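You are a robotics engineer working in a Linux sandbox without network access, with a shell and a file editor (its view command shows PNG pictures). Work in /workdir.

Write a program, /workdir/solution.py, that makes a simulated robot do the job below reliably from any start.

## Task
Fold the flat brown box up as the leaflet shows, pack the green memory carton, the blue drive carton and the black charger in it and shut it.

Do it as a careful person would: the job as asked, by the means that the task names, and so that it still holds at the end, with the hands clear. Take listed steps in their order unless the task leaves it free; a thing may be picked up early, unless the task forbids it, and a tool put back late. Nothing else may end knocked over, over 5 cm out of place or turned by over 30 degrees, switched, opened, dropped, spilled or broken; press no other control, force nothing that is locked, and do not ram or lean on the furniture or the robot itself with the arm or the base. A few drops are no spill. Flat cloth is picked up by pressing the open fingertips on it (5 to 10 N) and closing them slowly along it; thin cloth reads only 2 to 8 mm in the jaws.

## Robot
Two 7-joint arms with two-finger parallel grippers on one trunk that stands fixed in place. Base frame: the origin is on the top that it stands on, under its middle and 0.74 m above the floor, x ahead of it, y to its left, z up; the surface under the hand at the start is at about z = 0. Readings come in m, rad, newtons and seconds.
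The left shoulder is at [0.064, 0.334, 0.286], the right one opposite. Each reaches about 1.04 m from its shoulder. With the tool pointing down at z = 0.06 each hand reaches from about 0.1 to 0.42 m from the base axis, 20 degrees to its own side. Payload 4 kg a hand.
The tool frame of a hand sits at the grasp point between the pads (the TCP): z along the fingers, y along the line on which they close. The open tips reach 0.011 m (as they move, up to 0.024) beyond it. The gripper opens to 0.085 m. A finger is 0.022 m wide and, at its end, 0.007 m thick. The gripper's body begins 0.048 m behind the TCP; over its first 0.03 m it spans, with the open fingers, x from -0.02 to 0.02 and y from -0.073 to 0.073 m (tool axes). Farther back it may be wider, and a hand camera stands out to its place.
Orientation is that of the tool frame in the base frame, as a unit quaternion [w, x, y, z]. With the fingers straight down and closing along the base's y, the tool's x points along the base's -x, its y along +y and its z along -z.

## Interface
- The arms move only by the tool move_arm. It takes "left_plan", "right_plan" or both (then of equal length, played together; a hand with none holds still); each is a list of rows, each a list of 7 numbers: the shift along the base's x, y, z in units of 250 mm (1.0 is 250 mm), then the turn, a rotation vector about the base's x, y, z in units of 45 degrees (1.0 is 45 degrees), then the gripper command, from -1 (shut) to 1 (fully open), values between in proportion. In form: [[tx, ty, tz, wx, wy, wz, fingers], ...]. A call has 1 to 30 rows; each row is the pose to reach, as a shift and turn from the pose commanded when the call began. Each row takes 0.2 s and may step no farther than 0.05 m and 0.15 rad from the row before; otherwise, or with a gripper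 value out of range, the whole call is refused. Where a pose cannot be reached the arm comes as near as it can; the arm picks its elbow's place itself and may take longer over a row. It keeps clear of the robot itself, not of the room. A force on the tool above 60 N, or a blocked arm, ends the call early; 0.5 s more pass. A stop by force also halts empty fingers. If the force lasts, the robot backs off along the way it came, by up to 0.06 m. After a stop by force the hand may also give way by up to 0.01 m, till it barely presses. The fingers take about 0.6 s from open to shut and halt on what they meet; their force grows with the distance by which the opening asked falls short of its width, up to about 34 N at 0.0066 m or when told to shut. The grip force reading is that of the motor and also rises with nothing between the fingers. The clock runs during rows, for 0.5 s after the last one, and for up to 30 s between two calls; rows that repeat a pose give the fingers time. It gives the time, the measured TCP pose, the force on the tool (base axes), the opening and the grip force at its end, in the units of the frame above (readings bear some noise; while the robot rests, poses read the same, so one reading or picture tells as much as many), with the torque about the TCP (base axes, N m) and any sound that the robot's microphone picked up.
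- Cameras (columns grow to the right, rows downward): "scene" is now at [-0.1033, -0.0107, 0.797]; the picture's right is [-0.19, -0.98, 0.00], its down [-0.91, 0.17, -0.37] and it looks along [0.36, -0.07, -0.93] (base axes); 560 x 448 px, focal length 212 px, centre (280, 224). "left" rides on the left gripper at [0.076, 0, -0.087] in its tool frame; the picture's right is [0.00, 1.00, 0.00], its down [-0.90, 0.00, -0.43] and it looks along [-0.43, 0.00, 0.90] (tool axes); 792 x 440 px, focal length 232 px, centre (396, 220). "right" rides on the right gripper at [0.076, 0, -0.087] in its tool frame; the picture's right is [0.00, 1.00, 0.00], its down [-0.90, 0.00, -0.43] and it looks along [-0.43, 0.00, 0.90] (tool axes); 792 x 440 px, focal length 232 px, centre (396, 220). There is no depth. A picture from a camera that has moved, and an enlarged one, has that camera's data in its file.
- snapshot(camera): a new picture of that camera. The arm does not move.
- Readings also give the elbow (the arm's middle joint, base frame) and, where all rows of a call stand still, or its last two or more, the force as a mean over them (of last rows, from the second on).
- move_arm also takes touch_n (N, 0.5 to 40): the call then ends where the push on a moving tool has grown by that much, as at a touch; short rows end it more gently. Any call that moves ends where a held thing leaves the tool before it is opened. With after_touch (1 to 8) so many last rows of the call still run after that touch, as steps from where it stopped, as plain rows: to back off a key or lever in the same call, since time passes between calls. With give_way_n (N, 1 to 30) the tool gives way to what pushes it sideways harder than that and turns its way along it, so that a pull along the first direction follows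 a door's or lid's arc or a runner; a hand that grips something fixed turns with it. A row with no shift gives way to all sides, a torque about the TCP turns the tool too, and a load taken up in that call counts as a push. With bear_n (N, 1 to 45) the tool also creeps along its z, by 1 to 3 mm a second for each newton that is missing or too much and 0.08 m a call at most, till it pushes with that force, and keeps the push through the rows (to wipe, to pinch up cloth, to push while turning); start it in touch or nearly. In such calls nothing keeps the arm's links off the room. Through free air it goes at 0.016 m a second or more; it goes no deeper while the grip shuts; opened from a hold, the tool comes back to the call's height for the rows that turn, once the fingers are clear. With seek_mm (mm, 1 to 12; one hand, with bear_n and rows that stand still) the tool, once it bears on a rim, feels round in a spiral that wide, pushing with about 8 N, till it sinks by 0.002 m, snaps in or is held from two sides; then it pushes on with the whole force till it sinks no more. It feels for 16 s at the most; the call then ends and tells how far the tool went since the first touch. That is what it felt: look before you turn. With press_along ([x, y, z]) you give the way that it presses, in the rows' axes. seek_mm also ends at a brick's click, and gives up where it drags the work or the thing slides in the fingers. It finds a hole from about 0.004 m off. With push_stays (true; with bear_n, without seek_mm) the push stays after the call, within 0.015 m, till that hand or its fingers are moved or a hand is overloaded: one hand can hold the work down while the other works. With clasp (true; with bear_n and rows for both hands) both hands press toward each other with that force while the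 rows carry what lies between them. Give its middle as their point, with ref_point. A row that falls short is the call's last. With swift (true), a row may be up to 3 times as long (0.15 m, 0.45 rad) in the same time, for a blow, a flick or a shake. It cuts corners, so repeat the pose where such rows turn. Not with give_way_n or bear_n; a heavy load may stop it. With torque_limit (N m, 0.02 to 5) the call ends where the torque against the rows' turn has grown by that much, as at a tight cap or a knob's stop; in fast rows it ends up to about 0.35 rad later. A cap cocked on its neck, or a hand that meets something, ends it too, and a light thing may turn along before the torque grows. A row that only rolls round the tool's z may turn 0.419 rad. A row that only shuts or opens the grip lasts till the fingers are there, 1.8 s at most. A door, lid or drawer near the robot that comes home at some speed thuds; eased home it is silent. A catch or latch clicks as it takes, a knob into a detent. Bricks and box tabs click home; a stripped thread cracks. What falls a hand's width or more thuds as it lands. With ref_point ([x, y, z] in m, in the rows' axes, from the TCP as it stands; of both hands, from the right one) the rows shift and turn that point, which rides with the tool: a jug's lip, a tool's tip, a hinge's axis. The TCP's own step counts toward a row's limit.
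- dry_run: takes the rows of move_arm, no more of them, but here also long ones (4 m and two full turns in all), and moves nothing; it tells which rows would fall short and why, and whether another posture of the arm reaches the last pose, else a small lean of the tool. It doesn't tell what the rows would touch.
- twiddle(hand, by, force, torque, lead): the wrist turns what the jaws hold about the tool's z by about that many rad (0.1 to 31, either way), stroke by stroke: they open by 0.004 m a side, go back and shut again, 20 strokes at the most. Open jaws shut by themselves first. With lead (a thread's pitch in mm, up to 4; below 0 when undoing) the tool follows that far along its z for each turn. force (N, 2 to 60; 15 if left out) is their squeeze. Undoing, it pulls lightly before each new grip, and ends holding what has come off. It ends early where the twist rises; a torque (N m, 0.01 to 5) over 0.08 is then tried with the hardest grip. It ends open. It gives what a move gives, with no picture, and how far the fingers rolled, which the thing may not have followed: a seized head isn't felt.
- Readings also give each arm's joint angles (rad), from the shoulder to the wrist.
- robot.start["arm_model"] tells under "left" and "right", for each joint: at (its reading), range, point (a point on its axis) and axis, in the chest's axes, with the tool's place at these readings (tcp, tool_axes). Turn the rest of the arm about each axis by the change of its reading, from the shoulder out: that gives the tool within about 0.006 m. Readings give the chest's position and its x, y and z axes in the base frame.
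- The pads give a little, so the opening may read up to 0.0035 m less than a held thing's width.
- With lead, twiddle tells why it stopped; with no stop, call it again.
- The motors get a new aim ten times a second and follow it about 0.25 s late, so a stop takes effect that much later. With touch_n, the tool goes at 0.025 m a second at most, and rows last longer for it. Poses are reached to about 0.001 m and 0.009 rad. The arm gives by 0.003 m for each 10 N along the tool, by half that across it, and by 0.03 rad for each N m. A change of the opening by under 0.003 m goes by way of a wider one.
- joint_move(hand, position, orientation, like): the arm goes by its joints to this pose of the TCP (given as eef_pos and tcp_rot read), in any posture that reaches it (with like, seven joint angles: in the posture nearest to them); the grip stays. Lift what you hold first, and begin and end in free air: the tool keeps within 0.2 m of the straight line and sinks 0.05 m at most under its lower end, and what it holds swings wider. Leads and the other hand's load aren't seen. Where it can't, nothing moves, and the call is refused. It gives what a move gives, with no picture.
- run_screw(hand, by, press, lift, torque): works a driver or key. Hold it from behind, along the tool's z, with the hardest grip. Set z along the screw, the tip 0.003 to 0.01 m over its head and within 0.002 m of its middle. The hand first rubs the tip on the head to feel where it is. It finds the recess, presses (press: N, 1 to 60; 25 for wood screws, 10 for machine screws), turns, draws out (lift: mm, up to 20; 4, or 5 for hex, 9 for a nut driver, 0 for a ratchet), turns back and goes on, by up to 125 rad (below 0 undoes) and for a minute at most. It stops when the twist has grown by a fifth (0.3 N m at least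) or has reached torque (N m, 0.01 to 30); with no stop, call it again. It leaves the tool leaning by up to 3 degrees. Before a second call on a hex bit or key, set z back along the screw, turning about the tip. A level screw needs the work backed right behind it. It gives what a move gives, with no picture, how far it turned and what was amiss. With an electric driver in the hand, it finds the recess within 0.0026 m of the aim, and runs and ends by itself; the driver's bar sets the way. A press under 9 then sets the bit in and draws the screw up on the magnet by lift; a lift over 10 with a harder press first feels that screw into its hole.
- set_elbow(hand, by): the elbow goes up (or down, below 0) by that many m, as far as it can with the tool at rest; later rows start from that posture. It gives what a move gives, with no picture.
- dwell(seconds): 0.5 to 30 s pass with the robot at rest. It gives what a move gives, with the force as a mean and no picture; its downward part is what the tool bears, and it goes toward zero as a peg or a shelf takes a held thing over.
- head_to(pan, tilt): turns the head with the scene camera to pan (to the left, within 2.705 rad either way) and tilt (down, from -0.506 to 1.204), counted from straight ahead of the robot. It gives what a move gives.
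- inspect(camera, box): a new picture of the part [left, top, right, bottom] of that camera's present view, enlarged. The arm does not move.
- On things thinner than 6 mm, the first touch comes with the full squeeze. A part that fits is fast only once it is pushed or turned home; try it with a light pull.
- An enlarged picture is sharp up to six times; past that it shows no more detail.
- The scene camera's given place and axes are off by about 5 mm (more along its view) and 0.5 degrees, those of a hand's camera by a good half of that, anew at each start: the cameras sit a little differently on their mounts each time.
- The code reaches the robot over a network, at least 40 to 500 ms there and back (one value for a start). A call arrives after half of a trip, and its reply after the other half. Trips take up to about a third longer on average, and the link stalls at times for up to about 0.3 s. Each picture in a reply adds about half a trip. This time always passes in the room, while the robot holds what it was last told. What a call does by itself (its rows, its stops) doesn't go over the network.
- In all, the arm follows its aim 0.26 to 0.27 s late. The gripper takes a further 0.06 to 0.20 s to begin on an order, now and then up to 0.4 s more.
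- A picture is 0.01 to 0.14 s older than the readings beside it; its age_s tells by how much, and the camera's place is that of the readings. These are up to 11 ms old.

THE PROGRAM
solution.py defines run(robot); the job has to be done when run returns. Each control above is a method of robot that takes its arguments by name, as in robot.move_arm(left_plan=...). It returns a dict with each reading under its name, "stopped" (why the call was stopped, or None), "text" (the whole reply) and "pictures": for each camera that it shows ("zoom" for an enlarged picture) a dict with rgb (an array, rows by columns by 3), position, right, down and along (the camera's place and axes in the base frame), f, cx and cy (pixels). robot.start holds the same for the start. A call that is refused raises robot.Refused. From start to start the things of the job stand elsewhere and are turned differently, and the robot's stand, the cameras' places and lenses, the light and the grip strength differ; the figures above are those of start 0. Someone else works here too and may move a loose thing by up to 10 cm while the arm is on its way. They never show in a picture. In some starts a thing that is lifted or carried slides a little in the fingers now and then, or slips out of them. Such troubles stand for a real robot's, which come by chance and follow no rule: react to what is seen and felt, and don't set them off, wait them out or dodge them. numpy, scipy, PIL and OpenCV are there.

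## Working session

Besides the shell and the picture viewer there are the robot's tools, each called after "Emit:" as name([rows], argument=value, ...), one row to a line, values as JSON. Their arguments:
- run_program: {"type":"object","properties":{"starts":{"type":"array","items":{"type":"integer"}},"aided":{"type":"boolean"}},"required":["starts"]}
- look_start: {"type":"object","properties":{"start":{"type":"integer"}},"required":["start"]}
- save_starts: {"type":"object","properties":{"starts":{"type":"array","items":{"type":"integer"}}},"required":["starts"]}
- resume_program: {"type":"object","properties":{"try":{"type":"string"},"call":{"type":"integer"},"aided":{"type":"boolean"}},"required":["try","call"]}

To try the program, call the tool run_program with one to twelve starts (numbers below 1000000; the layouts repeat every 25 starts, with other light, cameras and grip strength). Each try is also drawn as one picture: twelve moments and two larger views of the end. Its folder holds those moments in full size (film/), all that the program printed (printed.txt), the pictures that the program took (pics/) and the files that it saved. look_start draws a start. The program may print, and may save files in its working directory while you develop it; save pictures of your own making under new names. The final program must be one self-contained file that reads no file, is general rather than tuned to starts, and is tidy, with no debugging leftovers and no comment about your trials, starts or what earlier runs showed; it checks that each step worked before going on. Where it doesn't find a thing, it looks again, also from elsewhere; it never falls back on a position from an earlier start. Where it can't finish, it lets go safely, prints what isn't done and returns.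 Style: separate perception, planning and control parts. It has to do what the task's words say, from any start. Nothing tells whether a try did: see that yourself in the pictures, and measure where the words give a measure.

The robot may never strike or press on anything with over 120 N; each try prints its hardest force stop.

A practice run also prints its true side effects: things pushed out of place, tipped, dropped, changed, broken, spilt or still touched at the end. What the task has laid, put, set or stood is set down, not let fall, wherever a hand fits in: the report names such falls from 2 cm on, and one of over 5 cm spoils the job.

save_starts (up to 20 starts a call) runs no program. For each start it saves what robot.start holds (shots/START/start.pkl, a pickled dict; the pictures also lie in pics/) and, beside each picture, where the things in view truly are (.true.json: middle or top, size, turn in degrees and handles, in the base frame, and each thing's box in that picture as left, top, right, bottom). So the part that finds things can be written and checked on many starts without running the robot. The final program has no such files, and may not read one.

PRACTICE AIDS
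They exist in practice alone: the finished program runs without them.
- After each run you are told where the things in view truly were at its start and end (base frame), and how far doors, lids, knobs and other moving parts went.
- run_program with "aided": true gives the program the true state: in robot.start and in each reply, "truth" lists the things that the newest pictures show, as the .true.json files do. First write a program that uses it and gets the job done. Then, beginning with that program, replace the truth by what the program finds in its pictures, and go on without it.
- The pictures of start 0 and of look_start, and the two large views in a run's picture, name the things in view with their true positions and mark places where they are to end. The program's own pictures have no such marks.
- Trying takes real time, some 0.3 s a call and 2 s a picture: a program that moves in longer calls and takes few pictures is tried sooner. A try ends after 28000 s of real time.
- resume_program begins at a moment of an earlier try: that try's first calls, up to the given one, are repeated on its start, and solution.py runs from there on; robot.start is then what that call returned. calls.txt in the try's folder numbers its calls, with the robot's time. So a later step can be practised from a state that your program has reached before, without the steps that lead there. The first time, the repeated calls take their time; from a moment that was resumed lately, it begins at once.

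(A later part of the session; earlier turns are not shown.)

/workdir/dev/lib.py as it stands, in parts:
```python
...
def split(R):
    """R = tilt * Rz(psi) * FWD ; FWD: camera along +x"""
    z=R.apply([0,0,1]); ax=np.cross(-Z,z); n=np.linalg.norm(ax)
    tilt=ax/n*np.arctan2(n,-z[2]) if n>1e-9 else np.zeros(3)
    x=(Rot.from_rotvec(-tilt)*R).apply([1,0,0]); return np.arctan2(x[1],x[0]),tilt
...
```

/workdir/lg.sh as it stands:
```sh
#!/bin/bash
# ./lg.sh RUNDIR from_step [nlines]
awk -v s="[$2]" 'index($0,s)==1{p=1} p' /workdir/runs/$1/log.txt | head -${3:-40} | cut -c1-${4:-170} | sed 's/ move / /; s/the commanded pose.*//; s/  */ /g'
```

```bash
cd /workdir; ./lg.sh 064_start124 9 85 190
```

```text
[9] #171 t399 r374 raise the front wall
172 slide_by_pinch:1736 l[238,106,105] F[0,0,0] g39.9 | [0.237, 0.0] 90.0 
175 slide_by_pinch:1738 l[237,105,46] F[-1,0,0] g39.9 | [0.237, 0.0] 90.0 
176 slide_by_pinch:1740 l[237,105,46] F[0,-1,1] g3.0 | [0.237, 0.003] 90.0 rs=90
177 slide_by_pinch:1741 l[343,-42,46] F[0,0,3] g3.0 | [0.241, -0.042] 0.0 
178 slide_by_pinch:1742 l[343,-42,45] F[0,0,0] g40.1 | [0.241, -0.042] 0.0 rs=81
179 slide_by_pinch:1743 l[344,-42,106] F[0,0,0] g40.1 | [0.241, -0.042] 0.0 
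180 look:1508 l[359,271,210] F[0,-1,0] g0.0 | [0.241, -0.042] 0.0 
 #183 look (242,-42,-0.2) err 0.8,0.1,-0.2 ls 70/73 rs 73/81 rfe 86/75
184 hold:1779 l[281,-2,44] F[0,0,0] g0.0 | [0.241, -0.042] 0.0 
185 hold:1779 l[280,-3,29] F[0,0,2] g0.0 stopped in row 7 (left hand): the force on the tool changed by as much | [0.241, -0.042] 0.0 rbe=86
186 hold:1779 l[280,-3,29] F[0,5,16] g0.0 | [0.241, -0.042] 0.0 
189 wedge:1785 r[246,-221,30] F[1,0,0] g0.5 | [0.241, -0.042] 0.0 
190 wedge:1786 r[249,-223,24] F[0,2,3] g0.5 | [0.241, -0.042] 0.0 
191 wedge:1789 r[251,-214,24] F[2,-12,3] g0.5 | [0.241, -0.042] 0.0 
192 dwel wedge:1790 l[280,-3,28] F[0,8,33] g0.0 r[250,-214,24] F[1,-12,4] g0.5 | [0.241, -0.042] 0.0 
193 raise_front:1864 r[250,-186,68] F[1,-12,15] g0.5 | [0.241, -0.042] -1.0 iw=15 wt=51
194 dwel raise_front:1866 l[280,-3,28] F[0,7,34] g0.0 r[250,-186,68] F[0,-13,17] g0.5 | [0.241, -0.042] -1.0 
195 raise_front:1867 r[249,-228,96] F[0,0,0] g0.5 | [0.241, -0.042] -1.0 iw=4 wt=26
196 raise_front:1873 r[249,-228,97] F[-1,0,0] g43.6 | [0.241, -0.042] -1.0 
197 raise_front:1874 r[245,-228,36] F[0,0,1] g43.6 | [0.241, -0.042] -1.0 
198 raise_front:1875 r[245,-186,38] F[0,-1,0] g43.6 | [0.241, -0.042] -1.0 
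199 raise_front:1877 r[245,-185,39] F[0,2,2] g6.5 | [0.241, -0.043] -1.0 iw=12 wt=37 fw=2
200 raise_front:1878 r[247,-102,97] F[-1,-6,-7] g3.2 | [0.241, -0.044] -1.0 rfe=96 rs=77 iw=-7 wt=10 fw=92 lfe=94 bw=2
201 dwel raise_front:1879 l[280,-4,29] F[-1,4,35] g0.0 r[248,-102,97] F[-2,-4,-8] g3.2 | [0.241, -0.043] 0.0 rfe=99 lfe=97
202 raise_front:1880 r[247,-156,84] F[-3,4,-8] g5.3 | [0.241, -0.044] -1.0 rfe=87 iw=-3 wt=12 fw=54 lfe=86
203 raise_front:1881 r[247,-155,85] F[0,0,0] g30.0 | [0.241, -0.044] -1.0 iw=-1 wt=18 fw=52 rbe=83
204 raise_front:1882 r[260,-178,128] F[0,0,-1] g30.0 | [0.241, -0.044] -1.0 
205 raise_front:1883 l[279,-2,74] F[0,0,0] g0.0 | [0.241, -0.043] -1.0 bw=0
206 look:1508 l[361,270,212] F[-1,-1,0] g0.0 r[361,-270,212] F[1,0,-1] g0.0 | [0.241, -0.043] -1.0 
 #209 look (242,-43,-0.5) err 0.8,-0.4,0.5 fw 51/52 wt 14/18 iw 7/-1
210 dwel l[361,269,212] F[0,0,1] g0.0 r[361,-270,212] F[1,0,0] g0.0 | [0.241, -0.043] -1.0 
[10] #210 t494 r452 roll the inner wall over and latch it
211 hold:1779 l[282,-7,42] F[0,-1,0] g0.0 | [0.241, -0.043] -1.0 <51.9 17.9 -1.1 tab -113.6,86.9> ff33
212 hold:1779 l[279,-4,29] F[-1,1,2] g0.0 stopped in row 7 (left hand): the force on the tool changed by as much | [0.241, -0.043] -1.0 <51.8 17.9 -1.1 tab -113.7,86.8> ff33
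213 hold:1779 l[280,-4,29] F[-1,1,14] g0.0 | [0.241, -0.043] -1.0 <51.8 18.0 -1.1 tab -113.6,86.8> ff31
216 crease_wall_top:1891 r[245,-198,64] F[0,-1,0] g0.0 | [0.241, -0.043] -1.0 <51.8 18.0 -1.0 tab -113.6,86.8> ff33
217 crease_wall_top:1892 r[247,-132,78] F[-1,-2,0] g0.0 | [0.241, -0.043] -1.0 <81.3 21.7 -0.8 tab -61.9,98.4> ff34
218 crease_wall_top:1894 r[250,-103,76] F[0,0,20] g0.0 | [0.241, -0.043] -1.0 rfe=130 lfe=121 <97.1 54.7 4.3 tab -12.3,68.5> ff31
219 dwel crease_wall_top:1895 l[280,-4,28] F[-2,4,34] g0.0 r[250,-102,76] F[-1,0,20] g0.0 | [0.242, -0.043] -1.0 rfe=126 rs=74 lfe=123 <97.2 57.6 4.3 tab -11.1,65.9> ff31
220 crease_wall_top:1896 r[249,-194,126] F[-1,-1,0] g0.0 | [0.242, -0.044] -1.0 rfe=87 lfe=86 <55.8 31.0 1.5 tab -93.6,92.2> ff33
221 roll_inner_wall:1901 r[246,-187,58] F[0,0,0] g39.9 | [0.242, -0.044] -1.0 <55.8 31.0 1.5 tab -93.6,92.2> ff0
222 roll_inner_wall:1906 r[249,-92,64] F[0,-4,11] g42.8 | [0.242, -0.044] -1.0 rfe=125 rs=77 lfe=123 ls=77 <95.6 59.9 8.9 tab -11.0,62.0> ff5
223 roll_inner_wall:1906 r[247,-92,43] F[-2,-12,34] g47.6 | [0.242, -0.044] -1.0 rfe=134 lfe=130 <97.3 54.4 19.0 tab -8.8,57.3> ff20
224 squeeze_front:1918 r[248,-96,39] F[-2,-6,22] g46.1 | [0.242, -0.044] -1.0 rfe=126 rs=81 lfe=125 ls=81 <90.8 65.9 19.4 tab -13.2,52.7> ff19
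225 squeeze_front:1918 r[247,-97,39] F[-2,-6,10] g46.1 | [0.242, -0.044] -1.0 <89.9 66.7 19.4 tab -13.9,52.8> ff19
226 squeeze_front:1918 r[248,-97,39] F[-1,0,8] g46.1 | [0.242, -0.044] -1.0 rfe=123 lfe=122 <88.7 67.4 19.4 tab -14.9,53.3> ff18
227 squeeze_front:1918 r[248,-98,40] F[-2,2,0] g46.1 | [0.242, -0.044] -1.0 <88.0 67.7 19.4 tab -15.5,53.6> ff18
228 let_go:1598 l[287,20,59] F[0,0,0] g0.0 | [0.243, -0.044] -1.0 rfe=120 lfe=120 rbe=71 <87.5 68.1 19.1 tab -15.9,54.0> ff33
229 let_go:1597 r[248,-98,42] F[-1,-1,5] g66.8 | [0.244, -0.037] -1.0 rfe=110 lfe=111 <92.8 60.8 12.5 tab -13.0,61.0> ff2
230 let_go:1598 r[263,-98,88] F[0,0,1] g63.2 | [0.252, 0.004] 2.0 rfe=87 lfe=86 <68.2 41.8 8.7 tab -58.6,90.8> ff0
231 let_go:1603 l[358,270,209] F[0,0,-1] g0.0 r[359,-269,209] F[0,0,1] g0.0 | [0.251, 0.014] 2.0 <56.2 38.0 8.1 tab -81.2,91.4> ff33
 #234 look (252,13,2.0) err 1.2,-1.5,-0.0 fw 58/56 wt 41/38 iw 5/8 ls 90/80 rs 90/81 rbe 87/71
235 take:1641 l[285,305,88] F[0,0,0] g78.1 | [0.251, 0.014] 2.0 <56.2 38.0 8.1 tab -81.2,91.4> ff0
237 take:1645 l[284,308,60] F[1,-1,0] g64.5 | [0.251, 0.014] 2.0 <56.2 38.0 8.1 tab -81.2,91.4> ff0
238 take:1646 l[283,308,29] F[0,-1,0] g64.5 | [0.251, 0.014] 2.0 <56.2 38.0 8.1 tab -81.2,91.4> ff0
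239 take:1648 l[283,308,29] F[0,0,0] g42.0 | [0.251, 0.013] 2.0 <56.0 37.9 8.1 tab -81.6,91.3> ff41
240 set_down:1656 l[284,368,68] F[0,-1,-1] g42.0 | [0.251, 0.013] 2.0 <56.0 37.9 8.1 tab -81.6,91.3> ff40
241 set_down:1660 l[284,367,29] F[-1,0,0] g42.0 stopped in row 10 (left hand): the force on the tool changed by as muc | [0.251, 0.013] 2.0 <56.0 37.9 8.1 tab -81.6,91.3> ff40
242 set_down:1663 l[283,368,29] F[1,-1,0] g51.0 | [0.251, 0.013] 2.0 <56.0 37.9 8.1 tab -81.6,91.3> ff0
243 set_down:1664 l[284,367,88] F[0,0,0] g51.0 | [0.251, 0.013] 2.0 <56.0 37.9 8.1 tab -81.6,91.3> ff0
244 look:1508 l[360,272,210] F[0,0,0] g0.2 | [0.251, 0.013] 2.0 <56.0 37.9 8.1 tab -81.6,91.3> ff33
 #247 look (252,12,2.0) err 1.0,-1.2,-0.0 ls 90/80 rs 90/81 rbe 87/71
248 slide_by_pinch:1736 r[353,14,106] F[1,-1,0] g39.8 | [0.251, 0.013] 2.0 <56.0 37.9 8.1 tab -81.6,91.3> ff0
251 slide_by_pinch:1738 r[354,15,46] F[0,0,0] g39.8 | [0.251, 0.013] 2.0 <56.0 37.9 8.1 tab -81.6,91.3> ff0
252 slide_by_pinch:1740 r[353,15,46] F[0,0,0] g2.5 | [0.252, 0.013] 2.0 rs=90 <55.8 37.9 8.1 tab -82.0,91.3> ff35
253 slide_by_pinch:1741 r[339,-39,46] F[-1,1,1] g2.5 | [0.237, -0.038] 0.0 <55.7 37.9 8.1 tab -82.1,91.2> ff36
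254 slide_by_pinch:1742 r[339,-39,46] F[1,0,0] g40.0 | [0.237, -0.038] 0.0 rs=81 <55.7 37.9 8.1 tab -82.1,91.2> ff0
255 slide_by_pinch:1743 r[338,-40,107] F[0,1,1] g40.0 | [0.237, -0.038] 0.0 <55.7 37.9 8.1 tab -82.1,91.2> ff0
256 look:1508 r[361,-269,209] F[0,0,1] g0.1 | [0.237, -0.038] 0.0 <55.7 37.9 8.1 tab -82.1,91.2> ff33
 #259 look (237,-40,0.3) err 0.4,-1.6,0.3 ls 80/80 rs 82/81 rbe 87/71
260 hold:1779 l[276,0,43] F[0,-1,0] g0.2 | [0.237, -0.038] 0.0 <55.7 37.9 8.1 tab -82.1,91.2> ff33
261 hold:1779 l[275,-1,29] F[1,0,2] g0.2 stopped in row 7 (left hand): the force on the tool changed by as much | [0.237, -0.038] 0.0 <55.7 37.9 8.1 tab -82.1,91.2> ff33
262 hold:1779 l[275,0,29] F[-1,1,15] g0.2 | [0.237, -0.038] 0.0 <55.7 37.9 8.1 tab -82.1,91.2> ff31
265 crease_wall_top:1891 r[242,-194,66] F[0,0,0] g0.1 | [0.237, -0.039] 0.0 <55.7 37.9 8.1 tab -82.1,91.2> ff33
266 crease_wall_top:1892 r[245,-127,78] F[0,-1,-1] g0.1 | [0.237, -0.039] 0.0 <76.8 37.9 8.1 tab -48.8,90.9> ff33
267 crease_wall_top:1894 r[246,-101,78] F[-1,-6,28] g0.1 | [0.237, -0.039] 0.0 rfe=99 lfe=100 <91.8 51.6 14.1 tab -16.6,68.7> ff31
268 dwel crease_wall_top:1895 l[275,0,28] F[0,3,34] g0.2 r[247,-100,76] F[-1,-3,24] g0.1 | [0.237, -0.039] 0.0 rs=84 ls=84 <91.4 62.0 14.1 tab -13.8,60.0> ff31
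269 crease_wall_top:1896 r[246,-190,125] F[0,0,0] g0.1 | [0.237, -0.039] 0.0 rfe=87 rs=81 lfe=86 ls=80 <56.2 38.0 8.1 tab -81.2,91.4> ff32
270 roll_inner_wall:1901 r[245,-182,58] F[1,0,1] g40.0 | [0.237, -0.039] 0.0 <56.1 38.0 8.1 tab -81.4,91.3> ff0
271 roll_inner_wall:1906 r[245,-89,58] F[1,-5,10] g42.1 | [0.237, -0.039] 0.0 rfe=95 rs=87 lfe=95 ls=87 <90.7 68.9 46.2 tab -17.6,29.2> ff5
272 roll_inner_wall:1906 r[244,-87,38] F[-1,0,1] g39.5 stopped in row 7 (right hand): the held thing left the tool; the comma | [0.237, -0.039] 0.0 rfe=91 rs=90 lfe=91 ls=90 <89.5 95.1
273 roll_inner_wall:1906 r[244,-87,30] F[0,0,2] g39.8 | [0.237, -0.039] 0.0 <89.4 93.9 40.3 tab -26.3,14.5> ff3
274 squeeze_front:1918 r[244,-92,29] F[-2,1,0] g31.4 | [0.237, -0.039] 0.0 rfe=90 <88.2 94.2 55.5 tab -36.2,7.3> ff5
275 squeeze_front:1918 r[245,-92,34] F[-1,1,-6] g31.2 | [0.237, -0.039] 0.0 <88.7 94.8 55.3 tab -36.4,6.8> ff4
```

```bash
cd /workdir; grep -n "def bend_inner_wall" -A14 dev/main_060.py; ls dev; for s in 102 114 119 121 122; do echo "== $s"; grep -E "raise_front:1864|crease_wall_top:189[45]|roll_inner_wall:1906" runs/064_start$s/log.txt | head -5 | sed 's/ move / /; s/the commanded pose.*//; s/  */ /g' | cut -c1-170; done
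```

```text
1667:    def bend_inner_wall(self):
1668-        """Push the top of the raised front inward and down over the ears."""
1669-        arms, place = self.arms, self.box.place
1670-
1671-        def finger(y, z):
1672-            return front_jaws(place, y - 6.5 * cos(22), z - 6.5 * sin(22), 22, 0.0)
1673-
1674-        arms.come_over('right', finger(-145, 66), self.safe_height())
1675-        arms.move('right', finger(-90, 72), step=0.01)
1676-        bend = ((-60, 76), (-45, 73), (-40, 66), (-42, 58), (-44, 52), (-45, 46))
1677-        arms.move('right', *(finger(y, z) for y, z in bend), step=0.004)
1678-        arms.wait(4)
1679-        arms.move('right', *(finger(y, z) for y, z in ((-52, 62), (-75, 85), (-110, 100), (-140, 100))), step=0.012)
1680-
1681-    def roll_inner_wall(self):
__pycache__
cfg.py
exp_front4.py
exp_roll1.py
exp_tuck.py
hook_base.py
hook_elbow.py
hook_job.py
hook_roll.py
hook_survey.py
lib.py
looks.py
main_060.py
maps.py
mont.py
ops.py
rect.py
vv.py
== 102
192 raise_front:1864 r[251,-178,70] F[-1,-9,15] g0.0 | [0.243, -0.037] 0.0 iw=15 wt=55
217 crease_wall_top:1894 r[250,-96,76] F[-2,-2,21] g0.2 | [0.243, -0.037] 0.0 lfe=122 ls=76 rfe=122 <96.2 59.7 4.7 tab -11.4,64.8> ff20
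218 dwel crease_wall_top:1895 l[283,1,28] F[-1,4,33] g0.0 r[250,-96,76] F[-2,-3,20] g0.2 | [0.243, -0.037] 0.0 rfe=124 <96.5 60.7 4.7 tab -10.8,63.6> ff20
221 roll_inner_wall:1906 r[248,-86,64] F[-1,-6,12] g45.5 | [0.243, -0.038] 0.0 lfe=117 ls=81 rfe=117 rs=81 <93.5 64.9 9.1 tab -11.9,59.3> ff6
222 roll_inner_wall:1906 r[247,-87,37] F[-3,-12,20] g52.9 | [0.243, -0.038] 0.0 <93.3 56.8 25.5 tab -11.6,53.8> ff4
== 114
192 raise_front:1864 r[246,-178,70] F[-1,-10,17] g0.1 | [0.24, -0.037] 0.0 iw=16 wt=55
217 crease_wall_top:1894 r[246,-98,75] F[-1,-2,20] g0.0 | [0.24, -0.038] -1.0 lfe=119 rfe=118 <95.0 61.3 4.4 tab -12.3,64.8> ff32
218 dwel crease_wall_top:1895 l[281,2,28] F[-1,5,33] g0.0 r[246,-98,75] F[-1,-1,20] g0.0 | [0.24, -0.038] -1.0 rfe=120 <95.2 62.6 4.4 tab -11.7,63.4> ff35
221 roll_inner_wall:1906 r[245,-87,64] F[-1,-6,12] g42.7 | [0.24, -0.038] -1.0 lfe=122 rfe=125 <95.0 62.0 8.3 tab -11.2,61.1> ff6
222 roll_inner_wall:1906 r[245,-86,44] F[-3,-13,40] g47.2 | [0.24, -0.038] -1.0 lfe=136 rfe=140 ls=75 rs=75 rbe=82 <98.8 56.7 15.2 tab -7.4,56.7> ff22
== 119
220 raise_front:1864 r[247,-184,68] F[0,-9,9] g0.0 | [0.24, -0.038] -1.0 iw=16 wt=49
246 crease_wall_top:1894 r[250,-97,75] F[-2,0,22] g0.0 | [0.24, -0.038] -1.0 rfe=128 lfe=127 <98.0 58.4 4.7 tab -9.9,64.2> ff14
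247 dwel crease_wall_top:1895 l[281,0,28] F[-2,4,33] g0.0 r[250,-97,75] F[-2,-1,20] g0.0 | [0.24, -0.038] -1.0 <98.0 59.3 4.5 tab -9.7,63.5> ff18
250 roll_inner_wall:1906 r[245,-88,58] F[0,-6,10] g46.0 | [0.241, -0.039] -1.0 rfe=124 lfe=123 rs=78 ls=78 <95.2 62.3 8.0 tab -11.0,60.9> ff3
251 roll_inner_wall:1906 r[244,-88,39] F[-4,-12,24] g52.1 | [0.241, -0.039] -1.0 rfe=127 <95.4 53.3 24.6 tab -10.2,55.7> ff3
== 121
192 raise_front:1864 r[248,-182,66] F[-1,-10,17] g0.0 | [0.24, -0.04] 0.0 iw=55 wt=18
217 crease_wall_top:1894 r[247,-102,75] F[-2,-4,22] g0.0 | [0.24, -0.04] 0.0 rfe=150 rs=72 lfe=142 ls=70 <103.3 12.8 14.9 tab -22.5,86.8> ff20
218 dwel crease_wall_top:1895 l[280,-1,28] F[1,5,32] g0.1 r[247,-100,75] F[-2,2,20] g0.0 | [0.24, -0.04] 0.0 rfe=144 rs=65 rbe=83 ls=65 <106.2 11.6 14.9 tab -19.1,85.2> f
221 roll_inner_wall:1906 r[249,-88,62] F[-2,2,6] g44.5 | [0.24, -0.04] 0.0 rfe=128 rs=63 lfe=128 ls=63 <97.2 26.3 43.4 tab -11.8,62.8> ff2
222 roll_inner_wall:1906 r[249,-88,40] F[-1,-4,25] g51.7 | [0.24, -0.04] 0.0 rfe=137 rs=69 lfe=137 ls=69 <102.3 25.2 46.0 tab -6.5,56.6> ff9
== 122
201 raise_front:1864 r[248,-181,69] F[0,-12,17] g0.3 | [0.241, -0.037] 0.0 iw=15 wt=52
226 crease_wall_top:1894 r[250,-99,75] F[-4,-2,20] g0.0 | [0.241, -0.037] 0.0 rfe=123 lfe=121 ls=77 <95.5 63.6 3.3 tab -11.4,63.1> ff17
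227 dwel crease_wall_top:1895 l[279,1,28] F[-1,4,33] g0.0 r[250,-99,74] F[-1,0,22] g0.0 | [0.242, -0.038] 0.0 <95.5 64.2 3.3 tab -11.2,62.6> ff18
230 roll_inner_wall:1906 r[247,-90,57] F[0,-5,6] g44.0 | [0.242, -0.038] 0.0 rfe=108 rs=84 lfe=108 ls=84 <91.6 71.6 6.7 tab -12.9,56.9> ff6
231 roll_inner_wall:1906 r[247,-88,36] F[2,-2,6] g53.3 stopped in row 7 (right hand): the held thing left the tool; the comma | [0.242, -0.038] 0.0 rfe=103 rs=86 lfe=103 
```

```bash
cd /workdir; ./lg.sh 062_start104 10 34 190;  for r in runs/063_start11{0,1,3,5,7,8} runs/062_start{102,105,106,108,109,20,3}; do echo "== $r"; grep -E "bend_inner_wall" $r/log.txt | grep -E "dwel" | head -2 | sed 's/ move / /; s/the commanded pose.*//; s/  */ /g' | cut -c1-190; done
```

```text
[10] #213 t487 r406 roll the inner wall over and latch it
214 hold:1575 l[279,-2,44] F[-1,0,0] g0.0 | [0.241, -0.041] 0.0 <51.6 19.0 -1.0 tab -113.0,87.0> ff22
215 hold:1575 l[279,-1,29] F[-1,0,1] g0.0 stopped in row 7 (left hand): the force on the tool changed by as much | [0.241, -0.04] 0.0 <51.5 19.0 -1.0 tab -113.1,86.9> ff22
216 hold:1575 l[279,-1,29] F[0,2,15] g0.0 | [0.241, -0.041] 0.0 <51.5 19.0 -1.0 tab -113.1,86.9> ff17
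219 bend_inner_wall:1691 r[248,-202,84] F[0,-1,0] g0.1 | [0.241, -0.041] 0.0 <51.5 19.0 -1.0 tab -113.1,86.9> ff22
220 bend_inner_wall:1692 r[248,-145,93] F[0,0,0] g0.1 | [0.241, -0.041] 0.0 <63.9 25.5 1.0 tab -86.1,95.5> ff22
221 bend_inner_wall:1694 r[248,-99,70] F[0,0,15] g0.1 | [0.241, -0.041] 0.0 lfe=99 rfe=98 ls=92 rs=92 <87.8 95.8 8.3 tab -15.8,36.8> ff21
222 dwel bend_inner_wall:1695 l[279,-1,28] F[-1,4,34] g0.0 r[248,-99,70] F[1,1,13] g0.1 | [0.241, -0.041] 0.0 <87.8 96.2 8.3 tab -15.9,36.4> ff22
223 bend_inner_wall:1696 r[246,-194,119] F[-1,-1,0] g0.1 | [0.241, -0.041] 0.0 lfe=85 rfe=81 ls=82 rs=80 <52.9 54.8 1.5 tab -76.4,88.0> ff22
224 roll_inner_wall:1701 r[246,-184,59] F[0,0,1] g40.0 | [0.241, -0.041] 0.0 <52.9 54.8 1.5 tab -76.4,88.0> ff0
225 roll_inner_wall:1706 r[247,-90,62] F[0,-6,10] g41.9 | [0.241, -0.041] 0.0 lfe=100 rfe=100 ls=90 rs=90 <90.9 87.9 14.0 tab -13.5,36.7> ff6
226 roll_inner_wall:1706 r[246,-88,31] F[0,-6,6] g41.7 | [0.241, -0.041] 0.0 lfe=90 rfe=90 <90.4 95.7 35.4 tab -24.4,15.4> ff6
227 squeeze_front:1718 r[246,-92,30] F[0,2,2] g34.2 stopped in row 1 (right hand): the held thing left the tool; the comma | [0.241, -0.041] 0.0 <89.7 96.7 48.3 tab -32.9,8.3> ff1
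228 squeeze_front:1718 r[248,-95,31] F[-1,-1,1] g28.9 | [0.241, -0.041] 0.0 <89.5 96.3 56.8 tab -38.5,5.1> ff5
229 squeeze_front:1718 r[248,-95,33] F[0,-2,-6] g29.3 | [0.241, -0.041] 0.0 <88.8 96.2 56.9 tab -38.5,5.4> ff5
230 squeeze_front:1718 r[248,-98,35] F[1,1,-6] g24.1 | [0.241, -0.041] 0.0 <88.6 96.0 62.5 tab -42.5,3.7> ff8
231 squeeze_front:1718 r[248,-98,38] F[1,-2,-5] g23.0 | [0.241, -0.041] 0.0 <88.6 96.0 62.5 tab -42.5,3.7> ff6
232 squeeze_front:1718 r[248,-101,38] F[-1,2,-3] g19.1 | [0.241, -0.041] 0.0 ls=89 rs=89 <88.5 84.4 79.8 tab -46.8,3.6> ff22
233 squeeze_front:1720 r[248,-103,40] F[0,-3,-4] g13.6 | [0.241, -0.041] 0.0 <89.5 71.2 101.8 tab -54.1,3.3> ff20
234 squeeze_front:1720 r[248,-104,41] F[1,-2,-7] g11.1 | [0.241, -0.041] 0.0 <89.9 69.6 108.8 tab -58.5,3.1> ff25
235 squeeze_front:1720 r[248,-105,42] F[1,-2,-9] g9.3 | [0.241, -0.041] 0.0 <90.0 70.0 110.1 tab -59.8,3.0> ff27
236 squeeze_front:1728 r[248,-105,40] F[1,-5,4] g9.3 | [0.241, -0.042] 0.0 <90.0 70.6 109.5 tab -59.8,3.0> ff27
237 squeeze_front:1728 r[248,-105,40] F[1,-5,7] g9.3 | [0.241, -0.041] 0.0 <90.0 70.9 109.2 tab -59.8,2.9> ff27
238 squeeze_front:1728 r[248,-105,40] F[2,-6,12] g9.3 | [0.241, -0.041] 0.0 <90.0 71.2 109.0 tab -59.8,2.9> ff27
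239 squeeze_front:1728 r[248,-105,40] F[0,-6,17] g9.3 | [0.241, -0.041] 0.0 <90.0 71.4 108.8 tab -59.8,2.9> ff27
240 dwel squeeze_front:1729 l[280,-2,28] F[-1,2,34] g0.0 r[248,-105,40] F[0,-7,16] g9.3 | [0.241, -0.041] 0.0 <90.1 72.0 108.2 tab -59.8,2.8> ff27
241 squeeze_front:1730 r[248,-105,40] F[0,0,0] g30.3 | [0.241, -0.041] 0.0 <89.6 74.5 104.3 tab -58.6,2.6> ff0
242 squeeze_front:1731 r[248,-104,94] F[0,0,-1] g30.3 | [0.241, -0.041] 0.0 <89.6 75.3 103.5 tab -58.6,2.5> ff0
243 press_wall_top:1743 r[248,-104,88] F[0,0,0] g0.0 | [0.241, -0.041] 0.0 <89.6 75.7 103.2 tab -58.6,2.4> ff19
244 press_wall_top:1745 r[249,-103,77] F[-1,1,1] g0.0 | [0.241, -0.041] 0.0 <89.5 75.9 102.9 tab -58.6,2.4> ff20
245 press_wall_top:1745 r[249,-103,75] F[0,1,3] g0.0 | [0.241, -0.041] 0.0 <89.5 78.4 100.5 tab -58.6,2.1> ff17
246 press_wall_top:1745 r[249,-102,74] F[-1,2,11] g0.0 click, click | [0.241, -0.042] 0.0 <89.4 80.7 98.3 tab -58.6,1.8> ff17
247 press_wall_top:1745 r[249,-102,74] F[-2,-1,19] g0.0 | [0.241, -0.042] 0.0 <89.8 81.3 97.7 tab -58.6,1.7> ff17
248 press_wall_top:1745 r[249,-101,74] F[-2,-2,26] g0.0 | [0.241, -0.042] 0.0 <90.6 85.6 93.4 tab -58.5,1.1> ff17
== runs/063_start110
221 dwel bend_inner_wall:1730 l[282,1,28] F[0,5,34] g0.1 r[250,-100,72] F[-1,1,13] g0.1 | [0.244, -0.039] -1.0 <88.0 91.2 7.7 tab -15.0,41.3> ff18
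== runs/063_start111
238 dwel bend_inner_wall:1730 l[252,99,69] F[-1,0,10] g0.1 r[282,0,28] F[0,-6,35] g0.3 | [0.244, 0.04] 180.0 rfe=93 lfe=93 <86.9 95.0 17.9 tab -18.3,30.8> ff22
== runs/063_start113
224 dwel bend_inner_wall:1730 l[277,-4,28] F[-2,3,33] g0.2 r[243,-99,69] F[0,0,17] g0.0 | [0.238, -0.041] -1.0 <87.9 96.2 8.7 tab -15.9,36.0> ff25
== runs/063_start115
221 dwel bend_inner_wall:1730 l[281,1,28] F[-2,6,33] g0.0 r[251,-98,70] F[-2,0,17] g0.1 | [0.243, -0.039] 0.0 rfe=97 lfe=94 <86.3 96.0 9.8 tab -17.1,36.7> ff34
== runs/063_start117
== runs/063_start118
248 dwel bend_inner_wall:1730 l[251,98,70] F[1,-1,10] g0.0 r[282,4,28] F[-2,-6,36] g0.0 | [0.243, 0.044] -179.0 <87.5 93.4 8.6 tab -15.7,39.0> ff28
== runs/062_start102
== runs/062_start105
235 dwel bend_inner_wall:1695 l[245,99,70] F[-1,-2,10] g0.1 r[280,2,28] F[0,-4,34] g0.0 | [0.239, 0.041] -179.0 <85.4 83.4 30.1 tab -19.4,33.1> ff25
== runs/062_start106
232 dwel bend_inner_wall:1695 l[285,0,28] F[-1,4,34] g0.0 r[252,-97,70] F[-1,1,14] g0.1 | [0.245, -0.039] 0.0 <88.1 94.4 7.6 tab -15.3,38.4> ff18
== runs/062_start108
236 dwel bend_inner_wall:1695 l[247,99,70] F[0,-1,13] g0.0 r[282,1,28] F[-2,-5,36] g0.1 | [0.241, 0.04] -179.0 <86.8 96.1 8.4 tab -16.5,37.3> ff34
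== runs/062_start109
208 dwel bend_inner_wall:1695 l[282,-1,28] F[-1,5,33] g0.3 r[251,-98,70] F[0,0,18] g0.0 | [0.243, -0.04] -1.0 <88.2 93.7 7.3 tab -15.1,39.2> ff34
== runs/062_start20
221 dwel bend_inner_wall:1695 l[248,103,72] F[-1,-1,11] g0.0 r[279,6,28] F[-4,-6,35] g0.0 | [0.24, 0.044] -180.0 <87.3 91.1 7.2 tab -15.5,42.4> ff18
== runs/062_start3
247 dwel bend_inner_wall:1695 l[278,-2,28] F[-1,3,33] g0.2 r[245,-100,71] F[0,2,13] g0.0 | [0.238, -0.041] -1.0 <89.8 89.6 6.4 tab -13.5,42.2> ff29
```

```bash
cd /workdir; ./lg.sh 064_start121 9 32 150 | grep -E "wedge|raise_front"; for r in 063_start102 063_start114 063_start116; do echo "== $r"; ./lg.sh $r 9 75 190 | grep -E "wedge|bend_inner|roll_inner|iw=" | head -19; done
```

```text
188 wedge:1785 r[247,-222,32] F[0,0,1] g0.0 | [0.24, -0.04] 0.0 
189 wedge:1786 r[248,-220,24] F[0,3,9] g0.0 | [0.24, -0.04] 0.0 
190 wedge:1789 r[249,-212,24] F[1,-13,10] g0.0 | [0.24, -0.04] 0.0 
191 dwel wedge:1790 l[279,-3,28] F[1,5,34] g0.1 r[249,-212,24] F[2,-13,10] g0.0 | [0.24, -0.04] 0.0 
192 raise_front:1864 r[248,-182,66] F[-1,-10,17] g0.0 | [0.24, -0.04] 0.0 iw=55 wt=18
193 dwel raise_front:1866 l[279,-2,28] F[0,8,33] g0.1 r[248,-182,66] F[0,-8,16] g0.0 | [0.24, -0.04] 0.0 iw=57 wt=16
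194 raise_front:1867 r[250,-224,92] F[0,0,0] g0.0 | [0.24, -0.04] 0.0 iw=28 wt=8
195 raise_front:1873 r[248,-227,95] F[0,0,0] g43.8 | [0.24, -0.04] 0.0 
196 raise_front:1874 r[245,-225,37] F[0,0,0] g43.8 | [0.24, -0.04] 0.0 
197 raise_front:1875 r[246,-183,39] F[0,0,0] g43.8 | [0.24, -0.04] 0.0 
198 raise_front:1877 r[245,-184,39] F[0,-3,0] g6.4 | [0.24, -0.04] 0.0 iw=36 wt=12 fw=4
199 raise_front:1878 r[247,-101,98] F[-1,-6,-6] g3.3 | [0.24, -0.041] 0.0 rfe=92 iw=1 wt=3 fw=91 rs=78 lfe=92 bw=2
200 dwel raise_front:1879 l[279,-4,29] F[0,5,34] g0.1 r[247,-100,98] F[0,-5,-7] g3.3 | [0.24, -0.041] 0.0 rfe=96 lfe=94
201 raise_front:1880 r[247,-154,84] F[-2,2,-4] g5.6 | [0.24, -0.041] 0.0 rfe=86 iw=4 fw=57 lfe=87
202 raise_front:1881 r[247,-153,84] F[0,0,0] g29.9 | [0.24, -0.042] 0.0 iw=10 wt=6 fw=52
203 raise_front:1882 r[260,-178,128] F[0,0,-1] g29.9 | [0.24, -0.042] 0.0 
204 raise_front:1883 l[280,-1,75] F[0,0,0] g0.1 | [0.24, -0.04] 0.0 rbe=86 bw=0
== 063_start102
190 wedge:1616 r[250,-220,29] F[0,0,0] g0.1 | [0.242, -0.037] 0.0 
191 wedge:1617 r[250,-217,24] F[-1,0,-1] g0.1 | [0.242, -0.037] 0.0 
192 dwel wedge:1618 l[282,1,28] F[-1,4,34] g0.1 r[250,-217,24] F[1,0,0] g0.1 | [0.242, -0.037] 0.0 
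193 wedge:1621 r[250,-209,24] F[2,-16,2] g0.1 | [0.242, -0.037] 0.0 
194 dwel wedge:1622 l[282,2,28] F[-1,5,35] g0.1 r[249,-208,24] F[1,-15,2] g0.1 | [0.242, -0.036] 0.0 
195 raise_front:1695 r[249,-176,68] F[-2,-8,10] g0.1 | [0.242, -0.036] -1.0 iw=55 wt=20
196 dwel raise_front:1697 l[282,2,28] F[-1,6,34] g0.1 r[249,-176,68] F[0,-6,10] g0.1 | [0.242, -0.036] -1.0 iw=57 wt=19
197 raise_front:1698 r[251,-220,97] F[0,0,1] g0.1 | [0.242, -0.036] -1.0 iw=28 wt=8
201 raise_front:1708 r[247,-181,38] F[1,1,0] g6.4 | [0.242, -0.036] -1.0 iw=37 wt=12 fw=3
202 raise_front:1709 r[250,-96,98] F[3,-6,-7] g3.8 | [0.242, -0.037] 0.0 lfe=93 iw=2 wt=3 fw=91 rfe=93 rs=75
203 dwel raise_front:1710 l[282,1,29] F[-2,4,36] g0.1 r[250,-96,98] F[3,-4,-7] g3.8 | [0.242, -0.037] 0.0 lfe=97 iw=-0 rfe=96
204 raise_front:1711 r[249,-151,84] F[-2,4,-8] g5.1 | [0.242, -0.038] 0.0 lfe=87 iw=6 fw=55 rfe=83 rbe=85
205 raise_front:1712 r[250,-151,84] F[0,0,0] g30.0 | [0.242, -0.038] 0.0 iw=10 wt=5 fw=52
218 bend_inner_wall:1726 r[248,-199,84] F[1,0,0] g0.2 | [0.242, -0.037] 0.0 <51.4 5.3 9.9 tab -116.9,85.2> ff20
219 bend_inner_wall:1727 r[250,-141,92] F[-1,0,0] g0.2 | [0.242, -0.037] 0.0 <66.1 8.9 17.2 tab -84.8,95.9> ff20
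220 bend_inner_wall:1729 r[250,-91,76] F[-3,7,32] g0.2 | [0.242, -0.037] 0.0 lfe=104 ls=81 rfe=95 rs=80 <91.2 22.7 73.7 tab -16.8,47.2> ff20
221 dwel bend_inner_wall:1730 l[282,0,28] F[-1,4,35] g0.1 r[250,-94,73] F[-2,2,22] g0.2 | [0.242, -0.038] 0.0 lfe=90 rfe=90 rs=82 <88.7 22.4 95.8 tab -23.7,32.5> ff20
222 bend_inner_wall:1731 r[248,-190,120] F[1,0,0] g0.2 | [0.242, -0.038] 0.0 lfe=87 rfe=83 <52.9 9.7 52.2 tab -77.6,85.9> ff20
223 roll_inner_wall:1736 r[246,-181,60] F[0,0,1] g40.1 | [0.242, -0.038] 0.0 <52.9 9.7 52.2 tab -77.6,85.9> ff0
== 063_start114
190 wedge:1616 r[249,-222,29] F[0,0,0] g0.4 | [0.24, -0.039] 1.0 
191 wedge:1617 r[249,-219,24] F[0,-1,1] g0.4 | [0.24, -0.039] 1.0 
192 dwel wedge:1618 l[278,0,28] F[0,4,35] g0.0 r[249,-219,24] F[-1,1,2] g0.4 | [0.24, -0.039] 1.0 
193 wedge:1621 r[248,-211,24] F[2,-17,2] g0.4 | [0.24, -0.039] 0.0 
194 dwel wedge:1622 l[278,1,28] F[0,4,34] g0.0 r[248,-210,24] F[0,-16,3] g0.4 | [0.24, -0.039] 0.0 
195 raise_front:1695 r[247,-178,68] F[-2,-7,11] g0.4 | [0.24, -0.038] 0.0 iw=59 wt=17
196 dwel raise_front:1697 l[278,1,28] F[0,7,35] g0.0 r[247,-178,68] F[-2,-6,11] g0.4 | [0.24, -0.038] 0.0 iw=61 wt=16
197 raise_front:1698 r[249,-222,96] F[0,0,0] g0.4 | [0.24, -0.038] 0.0 iw=31 wt=7
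201 raise_front:1708 r[247,-183,37] F[0,3,1] g6.3 | [0.24, -0.038] 0.0 iw=39 wt=10 fw=2
202 raise_front:1709 r[248,-98,96] F[-1,-6,-6] g3.4 | [0.24, -0.039] 0.0 iw=1 wt=2 fw=92 lfe=97 rfe=97 rs=78
203 dwel raise_front:1710 l[278,0,29] F[0,4,35] g0.0 r[248,-98,96] F[2,-4,-7] g3.4 | [0.24, -0.039] 0.0 iw=-0 lfe=100 rfe=100
204 raise_front:1711 r[246,-152,85] F[-2,5,-8] g5.2 | [0.239, -0.039] -1.0 iw=6 fw=55 lfe=85 rfe=87
205 raise_front:1712 r[246,-152,85] F[0,0,-1] g29.7 | [0.239, -0.039] -1.0 iw=10 wt=4 fw=52 rbe=83
218 bend_inner_wall:1726 r[243,-198,87] F[0,0,0] g0.2 | [0.239, -0.038] -1.0 <51.7 4.4 10.3 tab -116.9,85.3> ff34
219 bend_inner_wall:1727 r[245,-144,89] F[0,-1,0] g0.2 | [0.239, -0.038] -1.0 <65.3 7.5 17.8 tab -86.9,95.6> ff34
220 bend_inner_wall:1729 r[246,-95,76] F[-2,6,36] g0.2 | [0.239, -0.039] -1.0 lfe=98 rfe=98 <91.6 20.1 76.4 tab -16.8,46.9> ff35
221 dwel bend_inner_wall:1730 l[279,0,28] F[-2,4,34] g0.0 r[246,-97,73] F[-1,0,28] g0.2 | [0.239, -0.039] -1.0 lfe=89 rfe=89 ls=83 rs=83 <87.3 36.1 84.4 tab -23.8,31.1> ff35
222 bend_inner_wall:1731 r[245,-194,117] F[0,-1,-1] g0.2 | [0.239, -0.039] -1.0 lfe=85 rfe=87 <52.9 16.8 47.2 tab -75.3,85.5> ff35
223 roll_inner_wall:1736 r[243,-181,58] F[-1,0,-1] g40.0 | [0.239, -0.039] -1.0 <52.9 16.8 47.2 tab -75.3,85.5> ff0
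== 063_start116
190 wedge:1616 r[247,-222,30] F[0,0,1] g0.0 | [0.24, -0.039] 0.0 
191 wedge:1617 r[248,-220,24] F[0,0,5] g0.0 | [0.24, -0.039] 0.0 
192 dwel wedge:1618 l[277,-2,28] F[0,6,36] g0.0 r[248,-220,24] F[0,1,5] g0.0 | [0.24, -0.039] 0.0 
193 wedge:1621 r[248,-212,24] F[1,-14,4] g0.0 | [0.24, -0.039] 0.0 
194 dwel wedge:1622 l[277,-2,28] F[0,6,36] g0.0 r[248,-212,24] F[2,-13,5] g0.0 | [0.24, -0.039] 0.0 
195 raise_front:1695 r[248,-182,67] F[-1,-8,11] g0.0 | [0.239, -0.039] 0.0 iw=57 wt=16
197 raise_front:1698 r[248,-223,96] F[0,0,0] g0.0 | [0.239, -0.039] 0.0 iw=29 wt=6
201 raise_front:1708 r[245,-184,38] F[0,3,1] g6.4 | [0.239, -0.039] 0.0 iw=39 wt=10 fw=2
202 raise_front:1709 r[246,-100,97] F[-2,-5,-7] g3.1 | [0.24, -0.041] 0.0 rfe=97 iw=2 wt=2 rs=77 fw=92 lfe=95
204 raise_front:1711 r[246,-154,85] F[-2,5,-9] g5.0 | [0.239, -0.041] 0.0 rfe=85 iw=6 fw=56 lfe=85
205 raise_front:1712 r[246,-154,85] F[0,0,0] g30.2 | [0.239, -0.041] 0.0 iw=10 wt=4 fw=52
218 bend_inner_wall:1726 r[245,-201,85] F[0,1,0] g0.0 | [0.239, -0.04] 0.0 <51.3 4.0 10.6 tab -117.6,84.9> ff28
219 bend_inner_wall:1727 r[246,-147,92] F[0,-1,0] g0.0 | [0.239, -0.04] 0.0 <64.4 7.1 17.7 tab -88.9,95.3> ff28
220 bend_inner_wall:1729 r[247,-99,77] F[-3,5,33] g0.0 | [0.239, -0.04] 0.0 rfe=92 rs=79 lfe=100 ls=80 <89.6 21.2 74.3 tab -18.2,49.3> ff28
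221 dwel bend_inner_wall:1730 l[278,-2,28] F[-1,6,34] g0.0 r[247,-100,75] F[-2,2,28] g0.0 | [0.239, -0.04] 0.0 rfe=89 lfe=97 ls=84 <88.1 21.6 89.2 tab -21.8,38.5> ff28
222 bend_inner_wall:1731 r[246,-197,119] F[0,0,0] g0.0 | [0.239, -0.04] 0.0 rfe=85 rs=81 lfe=85 ls=81 <52.8 9.0 47.9 tab -81.6,87.3> ff28
223 roll_inner_wall:1736 r[244,-185,58] F[0,0,1] g40.2 | [0.239, -0.04] 0.0 <52.7 9.0 47.9 tab -81.7,87.3> ff0
224 roll_inner_wall:1741 r[246,-90,64] F[0,-1,6] g40.7 | [0.239, -0.041] 0.0 rfe=92 lfe=92 <90.8 18.4 90.0 tab -19.8,38.3> ff1
225 roll_inner_wall:1741 r[246,-88,44] F[-4,-6,33] g45.7 | [0.239, -0.041] 0.0 rs=84 ls=84 <90.6 26.5 109.7 tab -31.1,19.4> ff22
```

```bash
cd /workdir; python3 - <<'E'
import glob,re
for f in sorted(glob.glob('runs/06[0234]*/log.txt')):
    L=open(f).read().split('\n')
    on=False;last=None
    for i,l in enumerate(L):
        if l.startswith('[9]'): on=True
        if on and 'wedge' in l and 'dwel' in l: last=l
        if on and 'raise_front' in l and last:
            F=[eval(x) for x in re.findall(r'F(\[[^\]]*\])',last)]
            F=min(F,key=lambda f:f[2]); G=re.findall(r'F(\[[^\]]*\])',l)
            print(f[5:-8],F,G,re.findall(r'(?:iw|wt|fw)=\d+',l), re.findall(r'(?:iw|wt|fw)=\d+',L[i+1]),re.findall(r'(?:iw|wt|fw)=\d+',L[i+2])); break
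E
```

```text
060_start1 [1, 7, 1] ['[-1,10,11]'] ['wt=22', 'iw=44'] ['wt=20', 'iw=47'] ['wt=8', 'iw=22']
060_start20 [1, 8, 0] ['[1,11,13]'] ['wt=53', 'iw=15'] [] ['wt=27', 'iw=1']
060_start3 [1, -9, 0] ['[0,-11,15]'] ['iw=16', 'wt=53'] [] ['iw=3', 'wt=26']
060_start7 [2, -7, 1] ['[1,-11,15]'] ['iw=16', 'wt=53'] [] ['iw=4', 'wt=27']
062_start104 [3, -12, 4] ['[1,-11,13]'] ['iw=16', 'wt=50'] [] ['iw=4', 'wt=26']
062_start105 [2, 13, 0] ['[-1,8,10]'] ['iw=46', 'wt=26'] ['iw=48'] ['iw=23', 'wt=10']
062_start106 [2, -15, 4] ['[0,-12,16]'] ['iw=16', 'wt=51'] [] ['iw=4', 'wt=26']
062_start108 [2, 15, 1] ['[-2,11,16]'] ['wt=52', 'iw=18'] [] ['wt=26', 'iw=6']
062_start109 [1, -13, 4] ['[0,-13,17]'] ['iw=16', 'wt=50'] [] ['iw=4', 'wt=25']
062_start20 [1, 12, 0] ['[0,11,15]'] ['wt=52', 'iw=15'] [] ['wt=26', 'iw=4']
062_start3 [1, -11, 5] ['[0,-8,11]'] ['iw=15', 'wt=52'] [] ['iw=1', 'wt=26']
063_start102 [1, -15, 2] ['[-2,-8,10]'] ['iw=55', 'wt=20'] ['iw=57', 'wt=19'] ['iw=28', 'wt=8']
063_start110 [0, -12, 4] ['[1,-11,14]'] ['iw=16', 'wt=52'] [] ['iw=4', 'wt=26']
063_start111 [1, 13, 6] ['[-3,12,17]'] ['wt=35', 'iw=34'] ['wt=33', 'iw=37'] ['wt=15', 'iw=17']
063_start113 [1, -12, 2] ['[0,-9,12]'] ['iw=16', 'wt=52'] [] ['iw=4', 'wt=26']
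063_start114 [0, -16, 3] ['[-2,-7,11]'] ['iw=59', 'wt=17'] ['iw=61', 'wt=16'] ['iw=31', 'wt=7']
063_start115 [0, -11, 2] ['[-1,-9,9]'] ['iw=16', 'wt=50'] [] ['iw=3', 'wt=25']
063_start116 [2, -13, 5] ['[-1,-8,11]'] ['iw=57', 'wt=16'] [] ['iw=29', 'wt=6']
063_start118 [2, 12, 1] ['[-2,9,11]'] ['wt=50', 'iw=16'] [] ['wt=25', 'iw=4']
064_start102 [0, -15, 0] ['[-1,-9,15]'] ['iw=15', 'wt=55'] ['iw=12', 'wt=58', 'fw=4'] ['iw=3', 'wt=29', 'fw=0']
064_start114 [-1, -16, 1] ['[-1,-10,17]'] ['iw=16', 'wt=55'] [] ['iw=4', 'wt=28']
064_start119 [1, -8, 3] ['[0,-9,9]'] ['iw=16', 'wt=49'] [] ['iw=4', 'wt=24']
064_start121 [2, -13, 10] ['[-1,-10,17]'] ['iw=55', 'wt=18'] ['iw=57', 'wt=16'] ['iw=28', 'wt=8']
064_start122 [1, -12, 3] ['[0,-12,17]'] ['iw=15', 'wt=52'] [] ['iw=3', 'wt=26']
064_start124 [1, -12, 4] ['[1,-12,15]'] ['iw=15', 'wt=51'] [] ['iw=4', 'wt=26']
```

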